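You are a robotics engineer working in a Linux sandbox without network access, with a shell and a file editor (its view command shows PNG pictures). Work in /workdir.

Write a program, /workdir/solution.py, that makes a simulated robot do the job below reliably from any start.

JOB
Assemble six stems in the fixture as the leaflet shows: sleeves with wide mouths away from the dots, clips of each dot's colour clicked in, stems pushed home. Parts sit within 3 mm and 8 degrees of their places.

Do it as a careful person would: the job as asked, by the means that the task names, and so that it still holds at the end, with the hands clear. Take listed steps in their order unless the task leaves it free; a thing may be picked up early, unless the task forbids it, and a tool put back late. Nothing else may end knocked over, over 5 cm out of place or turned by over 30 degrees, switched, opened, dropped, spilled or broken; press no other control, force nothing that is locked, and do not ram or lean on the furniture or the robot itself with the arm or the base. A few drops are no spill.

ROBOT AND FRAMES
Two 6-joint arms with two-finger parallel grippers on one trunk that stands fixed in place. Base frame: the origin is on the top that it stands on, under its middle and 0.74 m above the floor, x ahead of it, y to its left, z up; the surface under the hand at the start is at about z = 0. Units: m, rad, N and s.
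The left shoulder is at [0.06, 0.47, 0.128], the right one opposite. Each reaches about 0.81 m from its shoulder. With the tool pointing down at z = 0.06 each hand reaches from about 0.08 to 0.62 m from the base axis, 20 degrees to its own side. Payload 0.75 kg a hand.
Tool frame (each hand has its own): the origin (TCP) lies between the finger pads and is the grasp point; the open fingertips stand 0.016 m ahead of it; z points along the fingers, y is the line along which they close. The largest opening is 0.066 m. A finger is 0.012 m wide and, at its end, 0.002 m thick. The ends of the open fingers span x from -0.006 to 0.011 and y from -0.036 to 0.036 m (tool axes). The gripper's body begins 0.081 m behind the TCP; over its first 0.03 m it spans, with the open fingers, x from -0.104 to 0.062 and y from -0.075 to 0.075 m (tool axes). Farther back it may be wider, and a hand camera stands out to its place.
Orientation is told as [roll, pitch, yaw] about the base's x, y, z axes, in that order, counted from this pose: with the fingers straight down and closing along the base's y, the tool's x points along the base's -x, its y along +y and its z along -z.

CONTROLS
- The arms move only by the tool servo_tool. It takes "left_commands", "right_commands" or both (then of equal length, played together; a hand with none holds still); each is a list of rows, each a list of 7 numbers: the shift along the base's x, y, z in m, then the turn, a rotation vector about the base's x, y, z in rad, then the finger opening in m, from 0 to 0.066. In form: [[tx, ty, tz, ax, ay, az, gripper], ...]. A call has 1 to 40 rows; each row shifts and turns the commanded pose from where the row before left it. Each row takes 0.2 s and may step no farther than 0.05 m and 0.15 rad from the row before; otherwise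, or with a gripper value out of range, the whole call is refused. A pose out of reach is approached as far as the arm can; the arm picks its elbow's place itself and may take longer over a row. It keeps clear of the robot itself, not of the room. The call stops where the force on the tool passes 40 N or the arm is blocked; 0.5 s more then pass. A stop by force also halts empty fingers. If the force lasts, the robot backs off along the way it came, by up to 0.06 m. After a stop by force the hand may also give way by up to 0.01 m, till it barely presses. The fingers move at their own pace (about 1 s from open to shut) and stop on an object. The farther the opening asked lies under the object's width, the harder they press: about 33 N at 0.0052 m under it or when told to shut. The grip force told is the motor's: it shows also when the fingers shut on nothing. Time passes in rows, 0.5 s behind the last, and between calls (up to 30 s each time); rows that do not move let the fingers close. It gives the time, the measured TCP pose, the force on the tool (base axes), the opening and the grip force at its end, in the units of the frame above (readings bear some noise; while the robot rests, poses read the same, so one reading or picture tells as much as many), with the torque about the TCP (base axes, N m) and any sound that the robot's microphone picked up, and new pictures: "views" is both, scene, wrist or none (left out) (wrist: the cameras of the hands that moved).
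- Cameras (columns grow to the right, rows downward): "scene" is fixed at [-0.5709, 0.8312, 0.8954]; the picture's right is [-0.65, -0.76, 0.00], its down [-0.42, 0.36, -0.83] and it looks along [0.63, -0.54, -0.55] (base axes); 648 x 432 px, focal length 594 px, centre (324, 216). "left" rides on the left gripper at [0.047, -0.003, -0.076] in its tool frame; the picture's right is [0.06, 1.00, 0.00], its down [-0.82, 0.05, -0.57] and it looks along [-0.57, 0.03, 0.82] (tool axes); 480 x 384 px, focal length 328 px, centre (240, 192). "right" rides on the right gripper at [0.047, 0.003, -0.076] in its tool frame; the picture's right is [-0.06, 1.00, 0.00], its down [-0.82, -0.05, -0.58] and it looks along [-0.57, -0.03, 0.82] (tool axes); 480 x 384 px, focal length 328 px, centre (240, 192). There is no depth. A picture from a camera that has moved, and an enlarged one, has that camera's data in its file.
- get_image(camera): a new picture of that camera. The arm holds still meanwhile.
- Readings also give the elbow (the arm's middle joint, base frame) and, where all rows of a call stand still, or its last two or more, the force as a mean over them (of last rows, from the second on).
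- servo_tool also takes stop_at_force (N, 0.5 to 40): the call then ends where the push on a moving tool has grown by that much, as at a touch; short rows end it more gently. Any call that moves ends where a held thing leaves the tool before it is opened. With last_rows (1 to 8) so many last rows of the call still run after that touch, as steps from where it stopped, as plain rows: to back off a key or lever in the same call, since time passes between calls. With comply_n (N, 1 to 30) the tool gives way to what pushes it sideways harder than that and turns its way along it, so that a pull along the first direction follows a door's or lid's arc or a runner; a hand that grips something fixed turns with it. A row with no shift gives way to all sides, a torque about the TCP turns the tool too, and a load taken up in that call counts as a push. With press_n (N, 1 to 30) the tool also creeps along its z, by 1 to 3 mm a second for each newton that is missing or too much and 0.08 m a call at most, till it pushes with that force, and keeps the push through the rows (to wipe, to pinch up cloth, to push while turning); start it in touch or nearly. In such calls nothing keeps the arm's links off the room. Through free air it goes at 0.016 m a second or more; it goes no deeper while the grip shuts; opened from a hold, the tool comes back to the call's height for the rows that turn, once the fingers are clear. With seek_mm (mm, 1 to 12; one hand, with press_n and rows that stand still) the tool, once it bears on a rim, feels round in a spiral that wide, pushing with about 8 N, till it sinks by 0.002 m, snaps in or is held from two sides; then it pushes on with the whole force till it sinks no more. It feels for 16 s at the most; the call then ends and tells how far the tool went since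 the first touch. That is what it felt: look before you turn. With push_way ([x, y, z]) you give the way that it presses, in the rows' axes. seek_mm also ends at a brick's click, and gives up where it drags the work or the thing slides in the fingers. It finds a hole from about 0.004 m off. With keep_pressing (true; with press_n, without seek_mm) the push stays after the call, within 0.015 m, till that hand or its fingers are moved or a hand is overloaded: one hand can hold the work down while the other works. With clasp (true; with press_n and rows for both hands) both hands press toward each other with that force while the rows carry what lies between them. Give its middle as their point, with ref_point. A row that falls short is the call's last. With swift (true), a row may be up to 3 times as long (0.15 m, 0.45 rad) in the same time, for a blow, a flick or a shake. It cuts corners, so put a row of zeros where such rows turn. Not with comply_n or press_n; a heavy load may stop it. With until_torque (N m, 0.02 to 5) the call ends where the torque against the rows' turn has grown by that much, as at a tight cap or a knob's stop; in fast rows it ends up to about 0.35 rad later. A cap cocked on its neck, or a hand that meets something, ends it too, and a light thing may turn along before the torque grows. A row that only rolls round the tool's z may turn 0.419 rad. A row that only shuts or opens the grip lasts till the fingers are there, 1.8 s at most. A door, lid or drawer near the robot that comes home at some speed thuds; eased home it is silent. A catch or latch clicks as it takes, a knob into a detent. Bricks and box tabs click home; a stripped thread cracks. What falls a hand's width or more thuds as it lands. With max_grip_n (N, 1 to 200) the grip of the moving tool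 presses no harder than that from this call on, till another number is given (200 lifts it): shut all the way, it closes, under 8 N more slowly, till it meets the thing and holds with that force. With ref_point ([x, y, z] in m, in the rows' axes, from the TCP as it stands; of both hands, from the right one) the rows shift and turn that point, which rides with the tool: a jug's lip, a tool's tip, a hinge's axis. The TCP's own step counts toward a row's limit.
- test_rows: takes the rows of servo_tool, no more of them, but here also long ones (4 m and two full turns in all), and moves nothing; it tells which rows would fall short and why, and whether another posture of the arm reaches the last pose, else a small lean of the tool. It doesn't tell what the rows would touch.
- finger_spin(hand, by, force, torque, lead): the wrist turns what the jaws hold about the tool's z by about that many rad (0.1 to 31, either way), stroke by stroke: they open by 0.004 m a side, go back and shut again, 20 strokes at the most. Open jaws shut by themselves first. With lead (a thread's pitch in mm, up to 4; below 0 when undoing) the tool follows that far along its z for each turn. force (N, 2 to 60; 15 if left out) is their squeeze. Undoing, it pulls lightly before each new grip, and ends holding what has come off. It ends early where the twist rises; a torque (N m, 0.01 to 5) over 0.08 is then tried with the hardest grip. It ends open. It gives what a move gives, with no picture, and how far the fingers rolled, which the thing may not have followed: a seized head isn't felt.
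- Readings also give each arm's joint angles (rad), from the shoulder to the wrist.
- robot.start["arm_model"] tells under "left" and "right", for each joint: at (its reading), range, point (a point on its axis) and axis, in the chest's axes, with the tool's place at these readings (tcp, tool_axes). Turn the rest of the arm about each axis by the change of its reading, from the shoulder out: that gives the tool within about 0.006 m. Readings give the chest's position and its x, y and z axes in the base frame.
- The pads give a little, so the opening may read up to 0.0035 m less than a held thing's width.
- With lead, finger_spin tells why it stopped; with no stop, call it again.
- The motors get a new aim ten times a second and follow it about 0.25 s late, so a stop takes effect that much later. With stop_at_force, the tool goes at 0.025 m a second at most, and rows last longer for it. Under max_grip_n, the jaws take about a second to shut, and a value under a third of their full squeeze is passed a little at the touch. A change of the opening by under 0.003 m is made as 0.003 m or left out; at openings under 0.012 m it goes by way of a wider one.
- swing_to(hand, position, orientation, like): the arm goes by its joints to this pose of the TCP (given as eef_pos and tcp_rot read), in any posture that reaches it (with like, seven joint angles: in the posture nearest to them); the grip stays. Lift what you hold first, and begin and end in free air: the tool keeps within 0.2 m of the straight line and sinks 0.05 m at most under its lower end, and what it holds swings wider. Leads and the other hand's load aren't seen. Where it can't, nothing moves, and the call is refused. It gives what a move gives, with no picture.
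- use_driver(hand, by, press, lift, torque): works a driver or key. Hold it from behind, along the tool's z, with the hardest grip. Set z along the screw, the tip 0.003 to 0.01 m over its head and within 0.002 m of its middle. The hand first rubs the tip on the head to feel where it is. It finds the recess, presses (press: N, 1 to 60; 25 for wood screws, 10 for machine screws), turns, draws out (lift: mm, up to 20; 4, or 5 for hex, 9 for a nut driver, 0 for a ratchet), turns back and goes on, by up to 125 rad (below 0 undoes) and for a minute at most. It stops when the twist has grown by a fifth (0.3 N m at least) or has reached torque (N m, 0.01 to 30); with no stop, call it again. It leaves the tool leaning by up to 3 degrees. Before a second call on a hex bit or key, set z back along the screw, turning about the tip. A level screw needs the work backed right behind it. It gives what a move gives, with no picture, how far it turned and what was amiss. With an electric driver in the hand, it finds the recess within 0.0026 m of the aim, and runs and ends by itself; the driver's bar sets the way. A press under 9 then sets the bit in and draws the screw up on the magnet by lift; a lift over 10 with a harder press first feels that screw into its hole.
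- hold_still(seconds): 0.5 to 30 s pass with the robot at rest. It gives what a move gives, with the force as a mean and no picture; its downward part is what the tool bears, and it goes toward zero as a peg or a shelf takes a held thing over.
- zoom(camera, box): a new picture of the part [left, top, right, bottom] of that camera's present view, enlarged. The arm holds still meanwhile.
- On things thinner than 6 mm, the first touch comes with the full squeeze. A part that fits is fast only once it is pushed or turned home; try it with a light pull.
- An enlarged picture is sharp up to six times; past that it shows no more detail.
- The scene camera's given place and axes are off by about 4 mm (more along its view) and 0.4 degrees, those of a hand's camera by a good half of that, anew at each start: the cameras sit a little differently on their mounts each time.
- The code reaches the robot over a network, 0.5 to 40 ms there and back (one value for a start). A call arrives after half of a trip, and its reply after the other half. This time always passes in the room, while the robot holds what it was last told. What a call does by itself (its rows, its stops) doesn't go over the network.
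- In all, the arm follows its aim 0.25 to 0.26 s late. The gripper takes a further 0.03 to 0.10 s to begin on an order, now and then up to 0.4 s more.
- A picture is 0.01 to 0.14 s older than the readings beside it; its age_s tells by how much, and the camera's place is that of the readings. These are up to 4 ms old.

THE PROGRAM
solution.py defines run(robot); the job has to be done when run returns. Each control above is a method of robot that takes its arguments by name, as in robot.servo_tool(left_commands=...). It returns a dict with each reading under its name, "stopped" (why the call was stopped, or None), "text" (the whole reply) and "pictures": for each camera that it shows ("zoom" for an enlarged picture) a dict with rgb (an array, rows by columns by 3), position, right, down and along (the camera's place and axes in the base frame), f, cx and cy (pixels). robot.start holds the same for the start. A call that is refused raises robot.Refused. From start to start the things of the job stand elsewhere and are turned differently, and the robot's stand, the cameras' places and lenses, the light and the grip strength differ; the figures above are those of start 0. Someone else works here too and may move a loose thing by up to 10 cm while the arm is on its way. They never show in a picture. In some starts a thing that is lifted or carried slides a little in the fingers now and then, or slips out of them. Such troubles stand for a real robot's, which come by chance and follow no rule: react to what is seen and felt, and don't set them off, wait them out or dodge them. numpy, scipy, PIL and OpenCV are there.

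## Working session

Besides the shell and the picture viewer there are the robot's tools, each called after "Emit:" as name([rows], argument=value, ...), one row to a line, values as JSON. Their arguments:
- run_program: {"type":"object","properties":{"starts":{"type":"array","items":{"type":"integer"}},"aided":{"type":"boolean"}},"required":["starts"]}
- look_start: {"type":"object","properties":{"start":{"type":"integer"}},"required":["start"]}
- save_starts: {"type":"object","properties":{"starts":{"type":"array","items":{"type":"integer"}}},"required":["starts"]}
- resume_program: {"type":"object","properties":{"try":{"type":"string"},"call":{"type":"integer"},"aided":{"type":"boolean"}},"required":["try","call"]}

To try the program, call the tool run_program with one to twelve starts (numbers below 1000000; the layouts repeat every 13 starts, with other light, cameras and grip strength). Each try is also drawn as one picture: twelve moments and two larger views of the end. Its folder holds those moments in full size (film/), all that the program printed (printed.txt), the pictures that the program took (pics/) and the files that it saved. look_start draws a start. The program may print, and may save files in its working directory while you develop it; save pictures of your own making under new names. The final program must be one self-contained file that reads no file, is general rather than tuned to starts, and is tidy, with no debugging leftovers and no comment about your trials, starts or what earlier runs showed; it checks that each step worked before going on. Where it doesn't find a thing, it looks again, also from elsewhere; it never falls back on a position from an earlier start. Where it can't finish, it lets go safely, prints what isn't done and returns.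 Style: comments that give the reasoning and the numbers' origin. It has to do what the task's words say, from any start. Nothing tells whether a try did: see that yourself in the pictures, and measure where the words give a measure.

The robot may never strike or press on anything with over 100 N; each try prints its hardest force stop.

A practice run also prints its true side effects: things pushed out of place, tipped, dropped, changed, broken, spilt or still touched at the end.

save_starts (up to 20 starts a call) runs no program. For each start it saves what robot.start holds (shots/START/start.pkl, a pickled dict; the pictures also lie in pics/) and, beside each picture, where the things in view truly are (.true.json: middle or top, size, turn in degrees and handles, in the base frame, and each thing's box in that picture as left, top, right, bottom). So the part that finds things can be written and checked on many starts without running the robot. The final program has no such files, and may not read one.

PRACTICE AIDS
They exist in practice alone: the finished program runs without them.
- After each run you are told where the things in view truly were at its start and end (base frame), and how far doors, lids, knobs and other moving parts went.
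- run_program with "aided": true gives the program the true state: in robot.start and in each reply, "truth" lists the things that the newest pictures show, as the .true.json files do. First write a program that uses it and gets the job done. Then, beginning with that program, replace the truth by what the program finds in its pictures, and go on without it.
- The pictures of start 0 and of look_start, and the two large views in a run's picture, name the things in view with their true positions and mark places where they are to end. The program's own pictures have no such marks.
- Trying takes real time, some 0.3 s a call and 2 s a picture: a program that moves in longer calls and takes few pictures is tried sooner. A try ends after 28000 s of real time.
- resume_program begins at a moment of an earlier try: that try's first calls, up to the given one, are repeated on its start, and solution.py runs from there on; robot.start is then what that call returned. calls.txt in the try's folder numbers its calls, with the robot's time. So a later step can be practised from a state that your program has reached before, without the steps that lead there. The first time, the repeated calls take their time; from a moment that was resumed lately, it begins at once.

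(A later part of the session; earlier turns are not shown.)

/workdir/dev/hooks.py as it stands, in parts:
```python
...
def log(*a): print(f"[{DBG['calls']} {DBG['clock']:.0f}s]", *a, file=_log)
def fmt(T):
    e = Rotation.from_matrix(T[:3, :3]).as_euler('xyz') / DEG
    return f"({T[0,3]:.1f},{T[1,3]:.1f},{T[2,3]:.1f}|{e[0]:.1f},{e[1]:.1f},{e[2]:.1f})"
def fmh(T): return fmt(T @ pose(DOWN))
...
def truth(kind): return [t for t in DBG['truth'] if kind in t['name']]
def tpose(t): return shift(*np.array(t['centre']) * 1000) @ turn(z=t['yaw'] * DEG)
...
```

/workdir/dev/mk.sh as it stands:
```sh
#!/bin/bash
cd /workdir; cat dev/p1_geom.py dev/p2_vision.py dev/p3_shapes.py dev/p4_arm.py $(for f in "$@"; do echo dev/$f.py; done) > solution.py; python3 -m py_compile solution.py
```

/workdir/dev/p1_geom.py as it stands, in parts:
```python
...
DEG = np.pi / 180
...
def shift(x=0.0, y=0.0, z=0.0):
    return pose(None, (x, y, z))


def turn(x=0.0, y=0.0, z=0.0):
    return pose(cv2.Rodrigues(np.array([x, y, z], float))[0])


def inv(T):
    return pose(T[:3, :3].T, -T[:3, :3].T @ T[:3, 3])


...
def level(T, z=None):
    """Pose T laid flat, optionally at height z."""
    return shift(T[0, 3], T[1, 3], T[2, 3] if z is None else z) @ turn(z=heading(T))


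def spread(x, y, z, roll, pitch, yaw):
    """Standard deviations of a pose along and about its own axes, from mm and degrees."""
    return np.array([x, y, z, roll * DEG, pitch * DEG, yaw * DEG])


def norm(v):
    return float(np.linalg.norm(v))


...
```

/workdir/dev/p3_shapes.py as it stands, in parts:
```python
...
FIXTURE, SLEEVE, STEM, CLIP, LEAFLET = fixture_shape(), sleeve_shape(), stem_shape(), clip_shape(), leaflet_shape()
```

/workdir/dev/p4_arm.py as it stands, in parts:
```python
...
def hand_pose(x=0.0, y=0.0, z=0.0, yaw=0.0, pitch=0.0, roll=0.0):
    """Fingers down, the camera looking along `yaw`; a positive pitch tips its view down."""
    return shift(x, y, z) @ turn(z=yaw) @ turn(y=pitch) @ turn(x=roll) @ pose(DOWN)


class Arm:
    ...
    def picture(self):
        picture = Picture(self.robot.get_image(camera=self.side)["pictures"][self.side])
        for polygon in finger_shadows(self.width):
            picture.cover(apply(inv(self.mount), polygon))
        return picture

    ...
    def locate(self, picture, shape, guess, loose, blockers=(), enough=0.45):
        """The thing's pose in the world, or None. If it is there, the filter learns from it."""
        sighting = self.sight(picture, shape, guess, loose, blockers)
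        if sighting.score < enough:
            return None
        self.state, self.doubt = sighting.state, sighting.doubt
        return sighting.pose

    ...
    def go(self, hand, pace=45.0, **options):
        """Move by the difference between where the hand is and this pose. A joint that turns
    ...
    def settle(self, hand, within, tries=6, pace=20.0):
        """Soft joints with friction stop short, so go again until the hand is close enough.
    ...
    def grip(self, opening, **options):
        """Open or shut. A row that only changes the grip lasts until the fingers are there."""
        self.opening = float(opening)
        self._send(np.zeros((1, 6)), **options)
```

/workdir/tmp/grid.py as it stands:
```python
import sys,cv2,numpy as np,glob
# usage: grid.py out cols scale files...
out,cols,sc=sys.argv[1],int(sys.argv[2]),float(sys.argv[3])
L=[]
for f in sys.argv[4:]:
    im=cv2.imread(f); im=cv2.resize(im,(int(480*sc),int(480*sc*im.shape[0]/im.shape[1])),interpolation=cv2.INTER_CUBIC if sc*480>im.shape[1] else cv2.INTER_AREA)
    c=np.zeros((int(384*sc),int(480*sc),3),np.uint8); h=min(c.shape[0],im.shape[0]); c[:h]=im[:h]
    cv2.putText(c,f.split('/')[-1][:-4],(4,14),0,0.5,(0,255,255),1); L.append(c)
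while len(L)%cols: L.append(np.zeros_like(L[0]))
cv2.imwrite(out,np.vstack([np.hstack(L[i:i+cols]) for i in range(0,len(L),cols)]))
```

```bash
cd /workdir && cat dev/hooks.py dev/x3.py dev/raw.py dev/t_find.py tmp/ov.sh
```

```text
# ============================== development hooks
import pickle, time, sys, os
np.set_printoptions(suppress=True, linewidth=220, precision=2)
_log = open('log.txt', 'a', buffering=1)
_raw = open('raw.pkl', 'ab')
DBG = dict(calls=0, pics=0, clock=0, truth=None, save=True)
def log(*a): print(f"[{DBG['calls']} {DBG['clock']:.0f}s]", *a, file=_log)
def fmt(T):
    e = Rotation.from_matrix(T[:3, :3]).as_euler('xyz') / DEG
    return f"({T[0,3]:.1f},{T[1,3]:.1f},{T[2,3]:.1f}|{e[0]:.1f},{e[1]:.1f},{e[2]:.1f})"
def fmh(T): return fmt(T @ pose(DOWN))
class Spy:
    def __init__(s, r): pickle.dump({a: b for a, b in r.start.items() if a != 'pictures'}, open('start.pkl', 'wb')); s.r = r; s.start = r.start; s.Refused = r.Refused
    def __getattr__(s, n):
        f = getattr(s.r, n)
        def g(**k):
            DBG['calls'] += 1; r = f(**k); DBG['clock'] = r.get('clock', DBG['clock'])
            if r.get('truth'): DBG['truth'] = r['truth']
            if n == 'servo_tool':
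                pickle.dump((DBG['calls'], k, {a: b for a, b in r.items() if a not in ('pictures', 'truth', 'text')}), _raw); _raw.flush()
                h = 'left' if 'left_commands' in k else 'right'; rows = np.array(k[h + '_commands'])
                ex = {a: b for a, b in r.items() if not (a.startswith(('left_', 'right_', 'chest')) or a.endswith('z of') or a in ('clock', 'text', 'pictures', 'truth', 'arm_model') or b is None)}
                log(' ', h[0], len(rows), (rows[:, :3].sum(0) * 1000).round(1), f"g{rows[-1,6]*1000:.0f}", {a: b for a, b in k.items() if 'commands' not in a and a != 'views'} or '', '->', (np.array(r[h + '_eef_pos']) * 1000).round(1), 'F', r[h + '_force'], f"w{r[h+'_gripper_width']*1000:.1f}", ex or '')
            return r
        return g
_pinit = Picture.__init__
def _pi(s, data):
    _pinit(s, data); DBG['pics'] += 1; s.n = DBG['calls']; s.data = data; s.over = None
Picture.__init__ = _pi
_minit = Match.__init__
NAMES = {id(FIXTURE): 'fix', id(SLEEVE): 'sleeve', id(STEM): 'stem', id(CLIP): 'clip', id(LEAFLET): 'leaf'}
def _mi(s, picture, shape, guess, cov, blockers=()):
    t = time.time(); _minit(s, picture, shape, guess, cov, blockers); name = NAMES.get(id(shape), 'other')
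    d = twist(inv(guess) @ s.pose); d[3:] /= DEG
    log(f"   match {name} pic{picture.n} score {s.score:.2f} n {s.seen} d {d.round(1)} {time.time()-t:.2f}s")
    if DBG['save']:
        if picture.over is None:
            picture.over = cv2.resize(cv2.convertScaleAbs(picture.rgb, alpha=1.35), None, fx=2, fy=2, interpolation=cv2.INTER_CUBIC); picture.ms = []
        px = s._view(s.pose)[0]
        for u in ((px[picture.shows(px)] + .5) * 2 - .5).round().astype(int): picture.over[u[1]:u[1] + 2, u[0]:u[0] + 2] = dict(fix=(0, 255, 255), sleeve=(255, 255, 0)).get(name, (255, 255, 255))
        os.makedirs('o', exist_ok=True); cv2.imwrite(f'o/{picture.n}.jpg', picture.over[..., ::-1])
        picture.ms.append(dict(name=name, guess=guess, cov=cov, pose=s.pose, score=s.score, blockers=[(NAMES.get(id(a)), b) for a, b in blockers]))
        pickle.dump(dict(data={k: v for k, v in picture.data.items() if k != 'rgb'}, png=cv2.imencode('.png', picture.rgb)[1], free=np.packbits(picture.free), ms=picture.ms, arm=getattr(picture, 'arm', None)), open(f'o/{picture.n}.pkl', 'wb'))
Match.__init__ = _mi
_apic = Arm.picture
def _ap(s, *a, **k):
    p = _apic(s, *a, **k); p.arm = dict(side=s.side, hand=s.hand, mount=s.mount, q=s.q, width=s.width); return p
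Arm.picture = _ap
def snap(arm, name, box=None):
    r = arm.robot.get_image(camera=arm.side) if box is None else arm.robot.zoom(camera=arm.side, box=box)
    cv2.imwrite(name + '.png', list(r['pictures'].values())[0]['rgb'][..., ::-1])
def truth(kind): return [t for t in DBG['truth'] if kind in t['name']]
def tpose(t): return shift(*np.array(t['centre']) * 1000) @ turn(z=t['yaw'] * DEG)
def save_arms(arms, name, **more):
    log('CHECKPOINT', name, DBG['calls'])
    pickle.dump(([{k: v for k, v in a.__dict__.items() if k not in ('robot', 'reply')} for a in arms], more, DBG['calls']), open(name + '.ck', 'wb'))
def load_arms(robot, f):
    ds, more, DBG['calls'] = pickle.load(open(f, 'rb')); out = []
    for d in ds:
        a = Arm.__new__(Arm); a.__dict__.update(d); a.robot = robot; out.append(a)
    return out, more
def run(robot):
    robot = Spy(robot); R = Arm(robot, 'right'); L = Arm(robot, 'left')
    for a in (R, L): log('mount', a.find_mount(), twist(inv(MOUNTS[a.side]) @ a.mount))
    F = shift(310, 4, 0)
    for a, s in ((L, -1), (R, 1)):
        a.anchor(F)
        for H in (hand_pose(-30, -s * 160, 200, s * 90 * DEG), hand_pose(-60, -s * 80, 130, s * 30 * DEG), hand_pose(0, -s * 110, 90, s * 90 * DEG, -15 * DEG), hand_pose(-20, 0, 120, -s * 60 * DEG)):
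            log('go', a.go(H), fmh(H), fmh(a.hand))
            log(a.locate(a.picture(), FIXTURE, np.eye(4), np.zeros(6)) is not None, fmh(a.hand))
        log(a.state[:8] / DEG, a.state[8:11], a.state[11:14] / DEG, a.state[14:17], a.state[17:20] / DEG)
        if a is L: a.go(hand_pose(0, -s * 330, 200))
    S = inv(F) @ shift(340, -191, 12.5) @ turn(z=-87 * DEG); a = R
    for z in (110, 50):
        H = S @ hand_pose(2, 0, z - 12.5, np.pi); a.go(H); a.settle(H, (3, 4))
        S = a.locate(a.picture(), SLEEVE, S, spread(5, 5, .3, .5, .2, 3)); log('sleeve', fmt(S), fmh(a.hand))
    a.grip(45)
    H = S @ hand_pose(2, 0, -5, np.pi); a.settle(shift(z=10) @ H, (1.5, 4)); a.settle(H, (1.5, 2)); log(fmh(H), fmh(a.hand))
    a.grip(0); held = inv(a.hand) @ S
    a.go(shift(z=60) @ a.hand); p = a.picture(); h2 = a.locate_held(p, SLEEVE, held, spread(2, 1, 2, 5, 3, 2)); log('held', fmt(pose(DOWN) @ held), fmt(pose(DOWN) @ h2)); held = h2
    seat = shift(bay_x(0), 0, BEAM + SLEEVE_AXIS) @ turn(z=-90 * DEG)
    H = shift(0, -60, 50) @ seat @ inv(held); a.go(H); a.settle(H, (3, 4)); p = a.picture()
    a.locate(p, FIXTURE, np.eye(4), np.zeros(6), [(SLEEVE, a.hand @ held)]); h2 = a.locate_held(p, SLEEVE, held, spread(1, 1, 1, 2, 1, 1)); log('held', fmt(pose(DOWN) @ h2)); held = h2
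    H = shift(0, 0, 21) @ seat @ inv(held); a.go(shift(z=10) @ H); a.settle(H, (.6, 3)); log('sleeve', fmt(a.hand @ held))
    for z in (14, 7, 0, -1):
        a.go(shift(0, 0, z) @ seat @ inv(held), 4); log('sleeve', fmt(a.hand @ held))
    a.grip(40); a.go(shift(0, 0, 35) @ a.hand); a.grip(66); a.go(shift(0, -50, 30) @ a.hand); p = a.picture()
    a.locate(p, FIXTURE, np.eye(4), np.zeros(6), [(SLEEVE, seat)]); S = a.locate(p, SLEEVE, seat, spread(2, 2, 2, 3, 2, 2), [(FIXTURE, np.eye(4))]); log('sleeve', fmt(S))
    save_arms([R, L], 'b', S=S)
    C = inv(F) @ shift(211, -205, 20) @ turn(z=-96 * DEG)
    for z in (70, 25):
        H = C @ hand_pose(0, 0, z, np.pi); a.go(H); a.settle(H, (3, 4))
        C = a.locate(a.picture(), CLIP, C, spread(3, 3, .5, .5, .5, 3)); log('clip', fmt(C), fmh(a.hand))
    a.grip(24)
    H = C @ hand_pose(0, 0, 0, np.pi); a.settle(shift(z=8) @ H, (1.5, 3)); a.settle(H, (1, .8), 10); log(fmh(H), fmh(a.hand))
    C = a.locate(a.picture(), CLIP, C, spread(1, 1, .5, .5, .5, 2)); log('clip', fmt(C), fmh(a.hand))
    a.grip(0); held = inv(a.hand) @ C; snap(a, 'c0', [140, 60, 340, 220])
    a.go(shift(z=50) @ a.hand); p = a.picture(); h2 = a.locate_held(p, CLIP, held, spread(1, .5, .7, 2, 3, 2)); log('held', fmt(pose(DOWN) @ held), fmt(pose(DOWN) @ h2)); held = h2
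    snap(a, 'c1', [140, 60, 340, 220])
    for up in (shift(0, -50, 50), shift(0, -25, 22)):
        H = up @ S @ shift(POCKET, 0, 12.7) @ inv(held); a.go(H); a.settle(H, (2, 3)); p = a.picture()
        a.locate(p, FIXTURE, np.eye(4), np.zeros(6), [(SLEEVE, S), (CLIP, a.hand @ held)]); S = a.locate(p, SLEEVE, S, spread(1, 1, .3, 1, .5, .5), [(FIXTURE, np.eye(4)), (CLIP, a.hand @ held)]); log('sleeve', fmt(S))
    for it in range(2):
        H = S @ shift(POCKET, 0, 20) @ inv(held); a.settle(H, (.5, 2), 8); p = a.picture()
        S = a.locate(p, SLEEVE, S, spread(.5, .5, .3, 1, .5, .5), [(FIXTURE, np.eye(4)), (CLIP, a.hand @ held)]); log('sleeve', fmt(S), 'clip', fmt(inv(S) @ a.hand @ held))
    save_arms([R, L], 'c', S=S, held=held)
    for z in (17, 15, 13, 11, 10):
        a.go(S @ shift(POCKET, 0, z) @ inv(held), 4); log('clip', fmt(inv(S) @ a.hand @ held))
    snap(a, 'c2', [140, 60, 340, 220])
    p = a.picture(); h2 = a.locate_held(p, CLIP, held, spread(1, .5, .7, 2, 3, 2)); log('held', fmt(pose(DOWN) @ h2))
    for f in (5, 10, 15, 20):
        a._send(np.zeros((6, 6)), press_n=f); log('clip', fmt(inv(S) @ a.hand @ held))
    snap(a, 'c3', [140, 60, 340, 220])
    p = a.picture(); h2 = a.locate_held(p, CLIP, held, spread(1, .5, 1.5, 2, 3, 2)); log('held', fmt(pose(DOWN) @ h2))
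    a.grip(24); a.go(shift(0, 0, 25) @ a.hand); a.grip(66); snap(a, 'c4', [140, 60, 340, 220]); p = a.picture()
    S = a.locate(p, SLEEVE, S, spread(1, 1, .3, 1, .5, .5), [(FIXTURE, np.eye(4))]); C = a.locate(p, CLIP, S @ shift(POCKET, 0, 12.7), spread(1, 1, 2, 3, 3, 3)); log('clip', fmt(inv(S) @ C))
    save_arms([R, L], 'd', S=S)
import sys,pickle,glob
src=''.join(open(f'/workdir/dev/{p}.py').read() for p in('p1_geom','p2_vision','p3_shapes','p4_arm')); exec(src)
np.set_printoptions(suppress=True,linewidth=220,precision=1)
def loadraw(run):
    d=glob.glob(f'/workdir/runs/{run}_*')[0]; st=pickle.load(open(d+'/start.pkl','rb')); out=[]; f=open(d+'/raw.pkl','rb')
    try:
        while True: out.append(pickle.load(f))
    except EOFError: pass
    return st,out
class Fake:
    def __init__(s,st): s.start=st
def ik(a,T,q):
    for i in range(6):
        t,J=a._chain(q); q=q+np.linalg.solve(J,gap(t,T))
    return q
def series(run,h):
    st,out=loadraw(run); a=Arm(Fake(st),h); rd=lambda r:pose(Rotation.from_euler('xyz',r[h+'_tcp_rot']).as_matrix()@DOWN,np.array(r[h+'_eef_pos'])*1000)
    C=rd(st); D=[]
    for n,k,r in out:
        if h+'_commands' not in k: continue
        for row in k[h+'_commands']: C=nudge(C,np.r_[np.array(row[:3])*1000,row[3:6]])
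        q0=np.array(r[h+'_joint angles'])[JOINTS]; q=ik(a,rd(r),q0); J=a._chain(q)[1]
        tau=J.T@np.r_[np.array(r[h+'_force'])/1000,r[h+'_torque']]
        D.append((n,ik(a,C,q),q,tau,q0))
    return a,[np.array(x) for x in zip(*D)]
if __name__=='__main__':
    a,(n,c,q,tau,q0)=series('011','right')
    W,Hh=320,300; im=np.full((Hh*3,W*6,3),255,np.uint8)
    for j in range(6):
        for row,(s,x,y,sx,sy) in enumerate([(slice(1+28*j-1,1+28*j+28),c[:,j],q[:,j],4000,4000),(slice(0,169),c[:,j]-q[:,j],tau[:,j],7000,None),(slice(169,None),c[:,j]-q[:,j],tau[:,j],7000,None)]):
            x=x[s]-x[s].mean(); y=y[s]-y[s].mean(); sy=sy or 130/np.abs(y).max()
            P=np.c_[W*j+W/2+x*sx,Hh*row+Hh/2-y*sy].astype(int)
            if row==0: cv2.polylines(im,[P],False,(200,200,200))
            for p in P: cv2.circle(im,tuple(p),2,(0,0,255),-1)
            if row: k=np.polyfit(y,x,1); print(j,row,'kp',round(1/k[0],1),'res mrad',round(np.std(x-np.polyval(k,y))*1000,2),'tau range',tau[s,j].min().round(2),tau[s,j].max().round(2))
    cv2.imwrite('/workdir/tmp/a.png',im)
    print(np.c_[(c-c[0])[28:58,1],(q-q[0])[28:58],tau[28:58,1]/10]*1000)
from raw import *
import json,time
np.set_printoptions(precision=2)
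K=dict(sleeve=(SLEEVE,'grey',96,20,12.5,spread(5,3,.3,.5,.3,4)),stem=(STEM,'orange',210,7,5.5,spread(8,2,.3,1,.3,1.5)),fix=(FIXTURE,'grey',295,165,14,spread(8,8,0,0,0,3)),
 red=(CLIP,'red',16,10,21,spread(2,2,.5,.5,.5,10)),blue=(CLIP,'blue',16,10,21,spread(2,2,.5,.5,.5,10)),green=(CLIP,'green',16,10,21,spread(2,2,.5,.5,.5,10)))
L=[]
for i in map(int,sys.argv[1:]):
  st=pickle.load(open(f'shots/{i}/start.pkl','rb'))
  for h in('right','left'):
    class R(Fake):
        def get_image(s,camera): return st
    a=Arm(R(st),h); a.find_mount(); P=a.picture(); im=P.rgb.copy(); o=f'{i}{h[0]}'
    for k,(sh,c,l,w,z,lo) in K.items():
        t=time.time(); ps=P.patches(a.camera,c,l,w,z); o+=f' | {k} {time.time()-t:.1f}s'
        for T in ps[:8]:
            ss=[a.sight(P,sh,level(T,0 if k=='fix' else z)@turn(z=f),lo) for f in(0,np.pi)]; ss.sort(key=lambda s:-s.merit); s=ss[0]; o+=f' {s.score:.2f}/{ss[1].score:.2f}'
            cv2.polylines(im,[P.project(apply(inv(a.camera)@T,[(l/2,w/2,0),(-l/2,w/2,0),(-l/2,-w/2,0),(l/2,-w/2,0)])).round().astype(np.int32)],True,(255,255,0) if s.score>.5 else (255,0,255))
            cv2.putText(im,f'{s.score:.2f}',P.project(apply(inv(a._true(a.q,s.state)@a.mount)@s.pose,(l/2,0,0))).astype(int),0,.4,(0,255,255))
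    print(o); L.append(im)
cv2.imwrite('tmp/a.png',np.vstack([np.hstack(L[i:i+4]) for i in range(0,len(L),4)])[...,::-1])
#!/bin/bash
# usage: ov.sh run cols scale n1 n2 ...
r=$(ls -d /workdir/runs/$1_*); c=$2; s=$3; shift 3
python3 /workdir/tmp/grid.py /workdir/tmp/a.png $c $s $(for n in "$@"; do if [ -f $r/o/$n.jpg ]; then echo $r/o/$n.jpg; else echo $r/$n.png; fi; done)
```

View /workdir/start0/pics/000_scene.png

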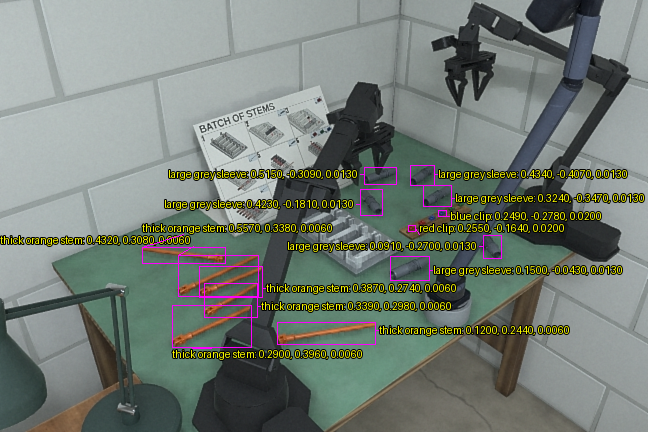

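```bash
cd /workdir && ls runs/012_start7 runs/012_start7/o && cat runs/012_start7/log.txt | cut -c1-220 && cat runs/012_start7/calls.txt | tail -30; ls shots/7/pics; cat shots/7/pics/*scene.true.json | head -c 3000
```

```text
runs/012_start7:
calls.txt
film
film.png
log.txt
o
pics
printed.txt
raw.pkl
solution.py
start.pkl

runs/012_start7/o:
1.jpg
1.pkl
10.jpg
10.pkl
13.jpg
13.pkl
15.jpg
15.pkl
17.jpg
17.pkl
19.jpg
19.pkl
2.jpg
2.pkl
22.jpg
22.pkl
24.jpg
24.pkl
4.jpg
4.pkl
6.jpg
6.pkl
8.jpg
8.pkl
[1 0s]    match other pic1 score 0.97 n 106 d [-2.  -0.6  3.5 -0.3 -0.2 -0.3] 0.05s
[1 0s] mount True [ 1.17  0.64 -3.99  0.   -0.01  0.  ]
[2 0s]    match other pic2 score 0.94 n 106 d [ 0.5  2.6 -3.5  0.1  0.  -0.1] 0.05s
[2 0s] mount True [-2.72 -1.82  3.01 -0.    0.    0.  ]
[3 4s]   l 14 [-116.3 -312.5  -69.9] g66  -> [278.7 160.8 209.8] F [-3.8, 6.4, -3.8] w65.9 
[3 4s] go True (-30.0,160.0,200.0|0.0,0.0,-90.0) (-31.6,160.6,193.8|-1.2,-0.0,-89.8)
[4 4s]    match fix pic4 score 0.81 n 1021 d [-10.1  -8.4   7.6  -2.2   2.3  -0.9] 1.07s
[4 4s] True (-31.8,161.3,191.5|1.1,2.2,-88.9)
[5 7s]   l 10 [-26.6 -78.2 -60.7] g66  -> [252.2  82.9 148.5] F [-4.2, 8.2, -2.6] w65.9 
[5 7s] go True (-60.0,80.0,130.0|0.0,0.0,-30.0) (-60.1,80.0,129.6|1.0,0.5,-30.4)
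[6 7s]    match fix pic6 score 0.80 n 875 d [ 0.9  0.5 -0.7  0.6  0.3  0.1] 0.48s
[6 7s] True (-61.6,81.0,129.1|0.6,-0.1,-30.5)
[7 10s]   l 10 [ 63.3  34.2 -29.1] g66  -> [313.5 112.5 116.7] F [5.5, -7.1, -0.3] w65.9 
[7 10s] go True (0.0,110.0,90.0|0.0,-15.0,-90.0) (-0.9,109.3,94.9|-2.7,-15.6,-89.1)
[8 10s]    match fix pic8 score 0.75 n 760 d [ 0.7  0.6 -0.3 -0.  -0.3  0.1] 0.17s
[8 10s] True (-1.0,108.6,95.2|-3.0,-15.5,-89.1)
[9 16s]   l 22 [ -20.9 -108.5   15.3] g66  -> [295.5   8.2 133.2] F [-4.6, 10.5, -1.9] w65.9 
[9 16s] go True (-20.0,0.0,120.0|0.0,0.0,60.0) (-19.0,1.9,112.9|1.9,-1.5,59.7)
[10 16s]    match fix pic10 score 0.81 n 493 d [-0.7  0.1 -0.4 -0.2  0.   0.1] 0.45s
[10 16s] True (-18.3,1.6,113.3|2.0,-1.6,59.6)
[10 16s] [ 0.24  0.15  0.15 -3.12 -0.2   1.43  0.17  0.  ] [-0.4   0.2   0.16] [ 0.2   0.11 -0.23] [-9.45 -4.48  0.03] [ 0.02 -0.02 -0.4 ]
[11 19s]   l 11 [ 22.4 324.7  95.1] g66  -> [318.6 326.4 233.5] F [5.8, -3.2, 2.1] w65.9 
[12 22s]   r 14 [ 14.8 237.3 -74.4] g66  -> [ 282.5 -153.2  209.5] F [-5.2, -6.4, -3.5] w65.9 
[12 22s] go True (-30.0,-160.0,200.0|0.0,0.0,90.0) (-27.7,-161.3,193.6|0.7,0.9,90.1)
[13 22s]    match fix pic13 score 0.83 n 952 d [ 3.3  7.4  8.9  2.8  1.8 -3.7] 1.39s
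[13 22s] True (-26.3,-161.4,191.8|-1.0,3.7,93.8)
[14 26s]   r 11 [-27.2  79.6 -60.6] g66  -> [256.1 -74.8 149. ] F [-3.7, -6.6, -1.8] w65.9 
[14 26s] go True (-60.0,-80.0,130.0|0.0,0.0,30.0) (-58.9,-81.0,130.3|-1.3,-0.1,29.7)
[15 26s]    match fix pic15 score 0.83 n 901 d [-3.1 -3.  -1.8 -0.6  0.6 -0.3] 0.45s
[15 26s] True (-56.9,-79.7,130.7|-1.1,-0.9,30.0)
[16 29s]   r 10 [ 60.  -36.8 -29.7] g66  -> [ 313.  -107.6  114.2] F [4.8, 5.5, -0.7] w65.9 
[16 29s] go True (0.0,-110.0,90.0|0.0,-15.0,90.0) (-1.9,-110.0,92.8|2.2,-15.3,89.8)
[17 29s]    match fix pic17 score 0.80 n 809 d [-0.4 -0.6  0.5 -0.   0.2 -0. ] 0.17s
[17 29s] True (-1.8,-109.5,92.3|2.0,-15.4,89.9)
[18 35s]   r 22 [-20.8 109.4  16.6] g66  -> [295.2  -0.5 135.8] F [-5.7, -11.1, -2.8] w65.9 
[18 35s] go True (-20.0,0.0,120.0|0.0,0.0,-60.0) (-18.5,0.0,117.2|-1.3,-1.6,-60.1)
[19 35s]    match fix pic19 score 0.86 n 586 d [ 0.8  1.1 -0.2  0.  -0.2  0.1] 0.45s
[19 35s] True (-18.7,-1.0,117.4|-1.6,-1.5,-60.2)
[19 35s] [ 0.27  0.21 -0.07 -3.32  0.82 -2.12 -0.13  0.07] [-0.45  0.05  0.82] [-0.26  0.18 -0.33] [-9.08  8.24 -0.76] [0.03 0.02 0.97]
[20 40s]   r 21 [  49.3 -192.4    3. ] g66  -> [ 343.4 -189.   135.1] F [5.7, 6.1, 0.4] w65.9 
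[21 41s]   r 2 [-4.4  1.3 -6.4] g66  -> [ 340.5 -190.4  130.3] F [6.4, 6.8, 0.5] w65.9 
[22 41s]    match sleeve pic22 score 0.71 n 268 d [-2.2 -5.2 -1.4  0.2 -0.2  0.7] 0.08s
[22 41s] sleeve (25.0,-192.9,12.4|0.2,-0.1,-86.3) (29.6,-197.5,112.9|0.0,-0.1,93.2)
[23 42s]   r 3 [ -4.1   2.1 -72.6] g66  -> [ 335.1 -186.7   66.9] F [1.1, 0.3, 3.1] w65.9 
[24 42s]    match sleeve pic24 score 0.15 n 261 d [ 3.8 -1.3 -0.5 -0.1 -0.   0.2] 0.11s
1 0.0 s get_image
2 0.1 s get_image
3 3.5 s servo_tool
4 3.5 s get_image
5 7.2 s servo_tool
6 7.2 s get_image
7 10.2 s servo_tool
8 10.2 s get_image
9 15.5 s servo_tool
10 15.5 s get_image
11 18.7 s servo_tool
12 22.1 s servo_tool
13 22.1 s get_image
14 26.2 s servo_tool
15 26.2 s get_image
16 29.4 s servo_tool
17 29.4 s get_image
18 34.6 s servo_tool
19 34.6 s get_image
20 39.9 s servo_tool
21 40.8 s servo_tool
22 40.8 s get_image
23 42.0 s servo_tool
24 42.0 s get_image
000_left.json
000_left.png
000_left.true.json
000_right.json
000_right.png
000_right.true.json
000_scene.json
000_scene.png
000_scene.true.json
{"time_s": 0.0, "things": [{"name": "large grey sleeve", "centre": [0.34, -0.191, 0.013], "size": [0.102, 0.034, 0.025], "yaw": -87.0, "tilt": 0, "foot_top_z": [0.0, 0.025], "box": [376, 189, 413, 220]}, {"name": "thick orange stem", "centre": [0.214, 0.333, 0.006], "size": [0.216, 0.017, 0.013], "yaw": -96.0, "tilt": 1, "foot_top_z": [-0.002, 0.013], "box": [202, 352, 288, 406]}, {"name": "large grey sleeve", "centre": [0.303, -0.414, 0.013], "size": [0.102, 0.034, 0.025], "yaw": 54.0, "tilt": 0, "foot_top_z": [0.0, 0.025], "box": [448, 163, 492, 175]}, {"name": "thick orange stem", "centre": [0.147, 0.191, 0.006], "size": [0.216, 0.017, 0.013], "yaw": -97.0, "tilt": 1, "foot_top_z": [-0.002, 0.013], "box": [268, 335, 366, 395]},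 {"name": "large grey sleeve", "centre": [0.426, -0.428, 0.013], "size": [0.102, 0.034, 0.025], "yaw": 1.0, "tilt": 0, "foot_top_z": [0.0, 0.025], "box": [420, 125, 456, 154]}, {"name": "thick orange stem", "centre": [0.291, 0.358, 0.006], "size": [0.216, 0.017, 0.013], "yaw": -86.0, "tilt": 1, "foot_top_z": [-0.002, 0.013], "box": [185, 324, 251, 379]}, {"name": "large grey sleeve", "centre": [-0.004, -0.236, 0.013], "size": [0.102, 0.034, 0.025], "yaw": 74.0, "tilt": 0, "foot_top_z": [0.0, 0.025], "box": [499, 279, 546, 306]}, {"name": "thick orange stem", "centre": [0.34, 0.399, 0.006], "size": [0.216, 0.017, 0.013], "yaw": -94.0, "tilt": 1, "foot_top_z": [-0.002, 0.013], "box": [122, 324, 224, 383]}, {"name": "large grey sleeve", "centre": [0.432, -0.166, 0.013], "size": [0.102, 0.034, 0.025], "yaw": -64.0, "tilt": 0, "foot_top_z": [0.0, 0.025], "box": [348, 169, 373, 205]}, {"name": "thick orange stem", "centre": [0.385, 0.297, 0.006], "size": [0.216, 0.017, 0.013], "yaw": -89.0, "tilt": 1, "foot_top_z": [-0.002, 0.013], "box": [160, 279, 251, 340]}, {"name": "large grey sleeve", "centre": [0.473, -0.281, 0.013], "size": [0.102, 0.034, 0.025], "yaw": -168.0, "tilt": 0, "foot_top_z": [0.0, 0.025], "box": [365, 142, 403, 168]}, {"name": "thick orange stem", "centre": [0.489, 0.413, 0.006], "size": [0.216, 0.017, 0.013], "yaw": -91.0, "tilt": 1, "foot_top_z": [-0.002, 0.013], "box": [82, 277, 181, 338]}, {"name": "red clip", "centre": [0.211, -0.205, 0.02], "size": [0.017, 0.011, 0.008], "yaw": -96.0, "tilt": 0, "foot_top_z": [0.016, 0.024], "box": [434, 230, 443, 238]}, {"name": "blue clip", "centre": [0.203, -0.281, 0.02], "size": [0.017, 0.011, 0.008], "yaw": -96.0, "tilt": 0, "foot_top_z": [0.016, 0.024], "box": [460, 215, 469, 223]}, {"name": "green clip", "centre":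 [0.194, -0.357, 0.02], "size": [0.017, 0.011, 0.008], "yaw": -96.0, "tilt": 0, "foot_top_z": [0.016, 0.024], "box": [485, 201, 494, 209]}, {"name": "blue clip", "centre": [0.198, -0.319, 0.02], "size": [0.017, 0.011, 0.008], "yaw": -96.0, "tilt": 0, "foot_top_z": [0.016, 0.024], "box": [472, 208, 481, 216]}]}
```

```bash
cd /workdir && python3 - <<'E'
s=open('dev/x3.py').read()
old=s[s.index("    S = inv(F) @ shift(340"):s.index("    a.grip(45)")]
new='''    S = inv(F) @ shift(340, -191, 12.5) @ turn(z=-87 * DEG); a = R
    z = 110
    while True:
        H = S @ hand_pose(2, 0, z - 12.5, np.pi); a.go(H); a.settle(H, (3, 4)); p = a.picture()
        S2 = a.locate(p, SLEEVE, S, spread(5, 5, .3, .5, .2, 3))
        if S2 is None:
            t = min(truth('sleeve'), key=lambda t: norm((inv(F) @ tpose(t))[:3, 3] - S[:3, 3])); log('moved', t); S = level(inv(F) @ tpose(t), 12.5); z = 110; continue
        S = S2; log('sleeve', fmt(S), fmh(a.hand))
        if z == 50: break
        z = 50
'''
s=s.replace(old,new)
open('dev/x3.py','w').write(s)
E
dev/mk.sh hooks x3
```

```text
(no output)
```

Emit:
run_program(starts=[7], aided=true)

```text
start 7: the program ran to its end; ended at 106 s after 98 calls; force stops 0; side effects: none; picture: runs/013_start7/film.png
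truly, at the start (base frame, m): large grey sleeve middle [0.34, -0.191, 0.013], turned -87.0 degrees; thick orange stem middle [0.214, 0.333, 0.006], turned -96.0 degrees; large grey sleeve middle [0.303, -0.414, 0.013], turned 54.0 degrees; thick orange stem middle [0.147, 0.191, 0.006], turned -97.0 degrees; large grey sleeve middle [0.426, -0.428, 0.013], turned 1.0 degrees; thick orange stem middle [0.291, 0.358, 0.006], turned -86.0 degrees; large grey sleeve middle [-0.004, -0.236, 0.013], turned 74.0 degrees; thick orange stem middle [0.34, 0.399, 0.006], turned -94.0 degrees; large grey sleeve middle [0.432, -0.166, 0.013], turned -64.0 degrees; thick orange stem middle [0.385, 0.297, 0.006], turned -89.0 degrees; large grey sleeve middle [0.473, -0.281, 0.013], turned -168.0 degrees; thick orange stem middle [0.489, 0.413, 0.006], turned -91.0 degrees; red clip middle [0.211, -0.205, 0.02], turned -96.0 degrees; blue clip middle [0.203, -0.281, 0.02], turned -96.0 degrees; green clip middle [0.194, -0.357, 0.02], turned -96.0 degrees; blue clip middle [0.198, -0.319, 0.02], turned -96.0 degrees
truly, at the end (base frame, m): large grey sleeve middle [0.195, 0.002, 0.043], turned -90.0 degrees; thick orange stem middle [0.214, 0.333, 0.006], turned -96.0 degrees; thick orange stem middle [0.147, 0.191, 0.006], turned -97.0 degrees; large grey sleeve middle [0.426, -0.428, 0.013], turned 1.0 degrees; thick orange stem middle [0.291, 0.358, 0.006], turned -86.0 degrees; large grey sleeve middle [-0.004, -0.236, 0.013], turned 74.0 degrees; thick orange stem middle [0.34, 0.399, 0.006], turned -94.0 degrees; large grey sleeve middle [0.432, -0.166, 0.013], turned -64.0 degrees; thick orange stem middle [0.385, 0.297, 0.006], turned -89.0 degrees; large grey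 sleeve middle [0.473, -0.281, 0.013], turned -168.0 degrees; thick orange stem middle [0.489, 0.413, 0.006], turned -91.0 degrees; red clip middle [0.194, -0.001, 0.056], turned -88.0 degrees; blue clip middle [0.203, -0.281, 0.02], turned -96.0 degrees; green clip middle [0.194, -0.357, 0.02], turned -96.0 degrees; blue clip middle [0.198, -0.319, 0.02], turned -96.0 degrees; green clip middle [0.19, -0.394, 0.02], turned -96.0 degrees
```

```bash
cd /workdir && tail -n +36 runs/013_start7/log.txt | cut -c1-260; tmp/ov.sh 013 3 0.6 c0 c1 c2 c3 c4; ls runs/013_start7/o
```

```text
[18 34s] go True (-20.0,0.0,120.0|0.0,0.0,-60.0) (-19.4,0.5,115.0|-1.6,-1.5,-59.7)
[19 34s]    match fix pic19 score 0.86 n 585 d [ 0.3  0.5  0.1 -0.  -0.2  0.1] 0.43s
[19 34s] True (-19.4,-0.1,114.9|-1.8,-1.4,-59.8)
[19 34s] [ 0.38  0.09  0.02 -3.34  0.79 -2.07 -0.08  0.04] [-0.45  0.06  1.1 ] [-0.29  0.17 -0.32] [-8.18  7.98 -0.72] [0.03 0.02 0.89]
[20 39s]   r 20 [  49.8 -193.2    5.5] g66  -> [ 343.4 -186.7  137.8] F [6.6, 7.0, 0.5] w65.9 
[21 40s]   r 1 [-2.1 -3.3 -9.1] g66  -> [ 341.4 -190.6  129.4] F [5.8, 6.0, 1.1] w65.9 
[22 40s]    match sleeve pic22 score 0.73 n 268 d [-2.3 -4.9 -1.2  0.3 -0.2  0.5] 0.08s
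[22 40s] sleeve (25.2,-192.8,12.4|0.3,-0.1,-86.5) (30.4,-197.7,111.7|0.2,-0.0,93.3)
[23 41s]   r 3 [ -6.6   4.1 -71.5] g66  -> [ 335.6 -188.2   67.4] F [1.5, -0.2, 2.4] w65.9 
[24 41s]    match sleeve pic24 score 0.73 n 264 d [ 0.8  0.2 -0.8  0.3 -0.3  0.1] 0.10s
[24 41s] sleeve (25.4,-193.4,12.3|0.6,-0.3,-86.4) (24.2,-194.6,50.3|-0.2,-0.2,93.4)
[25 42s]   r 1 [0. 0. 0.] g45  -> [ 335.4 -188.5   66.1] F [0.4, 0.8, 2.2] w44.9 
[26 44s]   r 3 [  0.9  -1.7 -33.8] g45  -> [ 335.9 -190.7   34.7] F [0.7, 0.8, 2.6] w44.9 
[27 44s]   r 1 [1.3 1.3 0. ] g45  -> [ 338.1 -190.4   32.4] F [1.5, -0.4, 2.2] w44.9 
[28 45s]   r 2 [-1.7  0.7 -8.5] g45  -> [ 336.6 -189.7   24.3] F [1.4, 0.9, 2.9] w44.9 
[28 45s] (25.5,-195.4,7.3|-0.6,0.3,93.6) (24.8,-195.6,7.2|-0.2,0.3,93.4)
[29 46s]   r 1 [0. 0. 0.] g0  -> [ 335.9 -190.1   23.7] F [-0.2, -0.8, 4.1] w28.1 
[30 48s]   r 3 [ 2.7  4.1 71.1] g0  -> [ 335.  -189.    80.9] F [-0.4, -0.2, -4.1] w28.1 
[31 48s]    match sleeve pic31 score 0.73 n 248 d [ 0.6 -1.5  0.7 -0.1 -0.3 -0.5] 0.20s
[31 48s] held (2.5,-1.5,5.7|0.4,0.0,-179.8) (1.9,-0.0,6.4|0.3,-0.3,179.7)
[32 50s]   r 7 [-145.1  133.6   10.2] g0  -> [193.1 -55.1 100.4] F [-1.5, -9.0, -1.3] w28.1 
[33 50s]   r 2 [ 0.2 -2.3  9.6] g0  -> [192.4 -52.7 103.7] F [1.9, 9.1, 0.1] w28.1 
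[34 52s]   r 2 [-2.1 -2.8 -1.9] g0  -> [191.3 -55.5 103. ] F [2.1, 8.5, -1.3] w28.1 
[35 52s]    match fix pic35 score 0.79 n 196 d [ 0.3 -1.3  0.2 -0.  -0.2 -0. ] 0.18s
[35 52s]    match sleeve pic35 score 0.69 n 248 d [-0.1  0.1 -0.2  0.3 -0.1 -0.1] 0.06s
[35 52s] held (1.9,-0.1,6.2|0.6,-0.4,179.6)
[36 53s]   r 3 [ -1.5  61.1 -27.7] g0  -> [190.   -1.4  78.2] F [-1.5, -8.4, -0.9] w28.1 
[37 54s]   r 2 [ 1.2  5.3 -4.9] g0  -> [191.5   4.7  73.3] F [-3.3, -8.1, -1.2] w28.1 
[38 54s]   r 1 [-0.4 -1.2 -0. ] g0  -> [191.5   5.   73.6] F [-2.5, -9.5, 0.1] w28.1 
[39 55s]   r 1 [-0.4 -1.4 -0. ] g0  -> [191.3   4.6  73.6] F [-1.0, -4.7, 0.0] w28.1 
[40 56s]   r 1 [-0.2 -1.  -0. ] g0  -> [191.3   4.6  73.4] F [1.4, 5.0, 1.6] w28.1 
[41 57s]   r 1 [-0.3 -0.9 -0. ] g0  -> [190.3   2.7  73.3] F [-0.9, -1.9, -0.3] w28.1 
[42 57s]   r 1 [ 0.8  1.2 -0. ] g0  -> [190.4   2.9  73.3] F [-1.6, -5.4, -0.4] w28.1 
[42 57s] sleeve (-120.6,-0.8,61.1|-0.4,-1.0,-90.3)
[43 59s]   r 3 [ 0.4 -0.3  2.5] g0  -> [191.9   4.6  67.6] F [3.3, 9.8, -0.6] w28.1 
[43 59s] sleeve (-119.2,1.2,55.4|0.2,0.4,-89.8)
[44 60s]   r 4 [ -1.1  -2.5 -20.1] g0  -> [192.1   2.3  60.2] F [1.3, 1.5, 3.2] w28.1 
[44 60s] sleeve (-119.0,-1.1,48.0|0.4,0.1,-90.2)
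[45 61s]   r 4 [-0.8  1.2 -7.9] g0  -> [191.7   3.3  53.7] F [-0.5, -3.6, 5.2] w28.1 
[45 61s] sleeve (-119.5,-0.2,41.5|-0.0,0.1,-89.9)
[46 62s]   r 2 [-0.4  0.2 -2.4] g0  -> [191.8   3.3  53.6] F [1.6, 0.0, 8.2] w28.1 
[46 62s] sleeve (-119.5,-0.2,41.4|-0.0,0.1,-89.9)
[47 63s]   r 1 [0. 0. 0.] g40  -> [191.6   4.3  50.3] F [0.2, 0.7, 2.7] w40.1 
[48 64s]   r 2 [ 0.7  3.8 49.1] g40  -> [191.    5.1  81.6] F [0.2, 1.0, -2.6] w40.1 
[49 65s]   r 1 [0. 0. 0.] g66  -> [190.8   5.3  82.6] F [0.3, 0.1, -4.2] w65.9 
[50 66s]   r 3 [  2.  -51.2  28.6] g66  -> [192.3 -42.  118.1] F [2.1, 8.3, 0.6] w65.9 
[51 66s]    match fix pic51 score 0.84 n 444 d [ 0.  -0.1 -0.5 -0.1  0.   0.1] 0.17s
[51 66s]    match sleeve pic51 score 0.76 n 335 d [ 0.2  0.2  1.1  0.8 -0.9  0.1] 0.14s
[51 66s] sleeve (-119.8,-0.2,41.2|0.8,-0.9,-89.9)
[51 66s] CHECKPOINT b 51
[52 68s]   r 5 [  18.9 -160.2  -10.8] g66  -> [ 210.8 -200.9  114.8] F [3.1, 4.9, -0.4] w65.9 
[53 69s]   r 2 [ -0.1  -1.3 -14.6] g66  -> [ 211.3 -203.1  105.9] F [-0.7, 0.5, 3.8] w65.9 
[54 69s]    match clip pic54 score 0.76 n 86 d [-0.9 -5.3 -0.3  0.3 -0.1 -2.2] 0.03s
[54 69s] clip (-103.8,-207.6,19.9|0.3,-0.1,-98.2) (-98.1,-210.3,88.6|0.0,0.3,83.8)
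[55 70s]   r 2 [ -6.7   2.9 -43.7] g66  -> [ 205.4 -202.6   64.7] F [0.6, 0.8, 2.1] w65.9 
[56 70s]    match clip pic56 score 0.77 n 85 d [-0.1  0.2 -2.3  0.4 -0.3  0.9] 0.03s
[56 70s] clip (-103.5,-207.4,19.4|0.7,-0.3,-97.3) (-104.6,-209.0,49.2|-0.3,0.2,82.0)
[57 72s]   r 1 [0. 0. 0.] g24  -> [ 204.6 -202.6   62.5] F [1.2, 0.5, 1.5] w24.4 
[58 73s]   r 2 [  0.3  -0.2 -22.2] g24  -> [ 206.3 -201.8   40.8] F [-0.2, 0.5, 2.6] w24.4 
[59 73s]   r 1 [ 0.6  0.3 -5.8] g24  -> [ 207.3 -200.7   34.6] F [0.0, 0.1, 3.3] w24.4 
[59 73s] (-103.5,-207.4,19.4|-0.7,0.3,82.7) (-103.1,-206.5,18.9|-0.7,0.2,82.9)
[60 73s]    match clip pic60 score 0.71 n 85 d [-0.4  0.3 -0.9 -0.2 -0.1  1.3] 0.03s
[60 73s] clip (-103.4,-207.2,19.1|0.5,-0.3,-96.0) (-103.3,-206.7,19.5|-0.7,0.1,82.9)
[61 74s]   r 1 [0. 0. 0.] g0  -> [ 207.  -201.1   33.7] F [1.1, 1.0, 3.2] w10.3 
[63 76s]   r 3 [ 0.5  4.  58.5] g0  -> [ 204.6 -201.2   83.1] F [-0.2, -0.1, -4.2] w10.3 
[64 76s]    match clip pic64 score 0.66 n 44 d [-0.2  0.  -0.   1.2 -2.6 -2.4] 0.02s
[64 76s] held (-0.2,-0.3,0.5|-0.2,-0.2,-178.9) (0.1,-0.3,0.5|1.0,-2.8,178.7)
[66 77s]   r 6 [-15.1 152.7  30.5] g0  -> [192.1 -50.3 117.3] F [-3.0, -7.8, -0.8] w10.3 
[67 78s]   r 2 [-1.5  2.7 14.7] g0  -> [191.8 -46.3 122.2] F [0.6, -1.0, -2.5] w10.3 
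[68 79s]   r 1 [-1.7 -1.3 -0. ] g0  -> [190.2 -45.9 122.3] F [0.4, 0.4, -2.7] w10.3 
[69 79s]    match fix pic69 score 0.83 n 298 d [ 0.4  0.3  0.1 -0.1 -0.   0. ] 0.18s
[69 79s]    match sleeve pic69 score 0.74 n 164 d [ 0.  -0.1  0.   0.2 -0.   0. ] 0.05s
[69 79s] sleeve (-119.8,-0.2,41.2|1.0,-0.9,-89.8)
[70 80s]   r 2 [  0.2  23.9 -39.2] g0  -> [187.9 -24.6  90.5] F [-1.8, -8.1, -1.4] w10.3 
[71 81s]   r 2 [ 6.7  2.  14.4] g0  -> [190.4 -21.1  93.4] F [-0.7, 1.8, -2.6] w10.3 
[72 81s]    match fix pic72 score 0.83 n 210 d [ 0.  -0.8 -0.2 -0.1  0.1 -0.1] 0.18s
[72 81s]    match sleeve pic72 score 0.70 n 187 d [-0.1 -0.  -0.2 -0.6 -0.   0.1] 0.05s
[72 81s] sleeve (-119.8,-0.1,41.1|0.4,-0.9,-89.8)
[73 82s]   r 3 [ -3.4  23.4 -25.3] g0  -> [192.8   1.5  79.8] F [-2.3, -8.5, -1.0] w10.3 
[74 83s]   r 1 [-1.4  0.8  0.1] g0  -> [192.2   3.2  79.7] F [-0.6, -4.6, 0.5] w10.3 
[75 84s]   r 1 [-0.7 -1.  -0. ] g0  -> [190.6   3.5  80. ] F [-1.0, -3.1, 0.7] w10.3 
[76 85s]   r 1 [ 1.1 -1.3 -0.2] g0  -> [191.4   1.6  79.7] F [-1.9, -6.9, -0.2] w10.3 
[77 85s]   r 1 [0.1 0.8 0. ] g0  -> [191.4   1.7  79.7] F [-2.9, -6.8, 0.1] w10.3 
[78 86s]   r 1 [0.1 0.7 0. ] g0  -> [191.7   2.   79.6] F [-2.8, -8.5, -0.9] w10.3 
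[79 86s]    match sleeve pic79 score 0.73 n 136 d [ 0.3  0.4 -0.5 -0.1  0.   0. ] 0.07s
[79 86s] sleeve (-119.6,-0.3,41.0|0.3,-0.9,-89.8) clip (3.0,-0.3,20.7|-0.2,0.0,0.2)
[80 86s]    match sleeve pic80 score 0.73 n 136 d [-0.  -0.  -0.1 -0.   0.   0. ] 0.06s
[80 86s] sleeve (-119.6,-0.2,40.9|0.3,-0.8,-89.7) clip (3.0,-0.3,20.8|-0.1,0.0,0.2)
[80 86s] CHECKPOINT c 80
[81 87s]   r 2 [ 0.1 -1.6 -6.4] g0  -> [192.    4.   77.3] F [0.4, -1.5, 2.3] w10.3 
[81 87s] clip (0.9,-0.1,18.5|-0.1,0.3,-0.2)
[82 88s]   r 3 [ 0.  -2.1 -3.6] g0  -> [191.9   2.   73. ] F [0.4, 2.1, 1.6] w10.3 
[82 88s] clip (3.0,-0.1,14.3|-0.1,-0.1,-0.0)
[83 89s]   r 1 [ 0.1 -0.1 -1.3] g0  -> [192.4   2.   72.6] F [1.3, 1.5, 1.9] w10.3 
[83 89s] clip (2.9,0.4,13.9|0.1,-0.1,0.0)
[84 90s]   r 2 [-0.6 -0.  -2.9] g0  -> [192.8   2.3  71.3] F [1.2, 5.0, 7.2] w10.3 
[84 90s] clip (2.5,0.8,12.6|0.2,0.1,0.1)
[85 91s]   r 2 [-0.7 -0.5 -3.1] g0  -> [192.8   2.3  71.1] F [2.4, 3.9, 10.8] w10.3 
[85 91s] clip (2.5,0.8,12.4|0.3,0.3,0.0)
[87 91s]    match clip pic87 score 0.72 n 44 d [ 0.1 -0.   1.2 -1.3  0.9 -2.9] 0.03s
[87 91s] held (0.0,-0.2,1.7|-0.2,-1.9,175.8)
[88 93s]   r 6 [0. 0. 0.] g0 {'press_n': 5} -> [192.8   2.4  71.2] F [1.7, 2.7, 6.9] w10.3 
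[88 93s] clip (2.4,0.8,12.5|0.4,0.4,0.0)
[89 95s]   r 6 [0. 0. 0.] g0 {'press_n': 10} -> [192.9   2.6  71.1] F [1.0, 2.7, 13.7] w10.3 
[89 95s] clip (2.1,0.9,12.3|0.4,0.6,0.0)
[90 96s]   r 6 [0. 0. 0.] g0 {'press_n': 15} -> [192.9   3.   71.1] F [2.3, -0.4, 16.6] w10.3 
[90 96s] clip (1.6,0.9,12.3|0.5,0.9,0.1)
[91 98s]   r 6 [0. 0. 0.] g0 {'press_n': 20} -> [193.   3.  71.] F [0.5, -3.9, 22.3] w10.3 
[91 98s] clip (1.5,1.0,12.2|0.5,1.2,-0.0)
[93 98s]    match clip pic93 score 0.74 n 41 d [ 0.8 -0.1  2.4 -0.  -1.1 -2.9] 0.02s
[93 98s] held (-0.7,-0.2,2.9|1.2,-3.8,175.7)
[94 104s]   r 1 [0. 0. 0.] g24  -> [192.8   3.1  71.3] F [-1.3, -6.4, 23.2] w11.8 
[95 105s]   r 2 [ 0.2  1.6 37.2] g24  -> [188.   -0.3  76.7] F [-0.7, -2.4, -3.3] w24.1 
[96 106s]   r 1 [0. 0. 0.] g66  -> [188.   -0.   77.2] F [-0.4, -1.2, -1.9] w65.9 
[98 106s]    match sleeve pic98 score 0.77 n 265 d [ 0.4 -0.7  0.4  0.3 -0.1 -0.4] 0.06s
[98 106s]    match clip pic98 score 0.77 n 85 d [-0.2 -0.2  0.8 -1.2  0.3  0.4] 0.02s
[98 106s] clip (2.8,-0.1,13.5|-1.2,0.3,0.4)
[98 106s] CHECKPOINT d 98
1.jpg
1.pkl
10.jpg
10.pkl
13.jpg
13.pkl
15.jpg
15.pkl
17.jpg
17.pkl
19.jpg
19.pkl
2.jpg
2.pkl
22.jpg
22.pkl
24.jpg
24.pkl
31.jpg
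31.pkl
35.jpg
35.pkl
4.jpg
4.pkl
51.jpg
51.pkl
54.jpg
54.pkl
56.jpg
56.pkl
6.jpg
6.pkl
60.jpg
60.pkl
64.jpg
64.pkl
69.jpg
69.pkl
72.jpg
72.pkl
79.jpg
79.pkl
8.jpg
8.pkl
80.jpg
80.pkl
87.jpg
87.pkl
93.jpg
93.pkl
98.jpg
98.pkl
```

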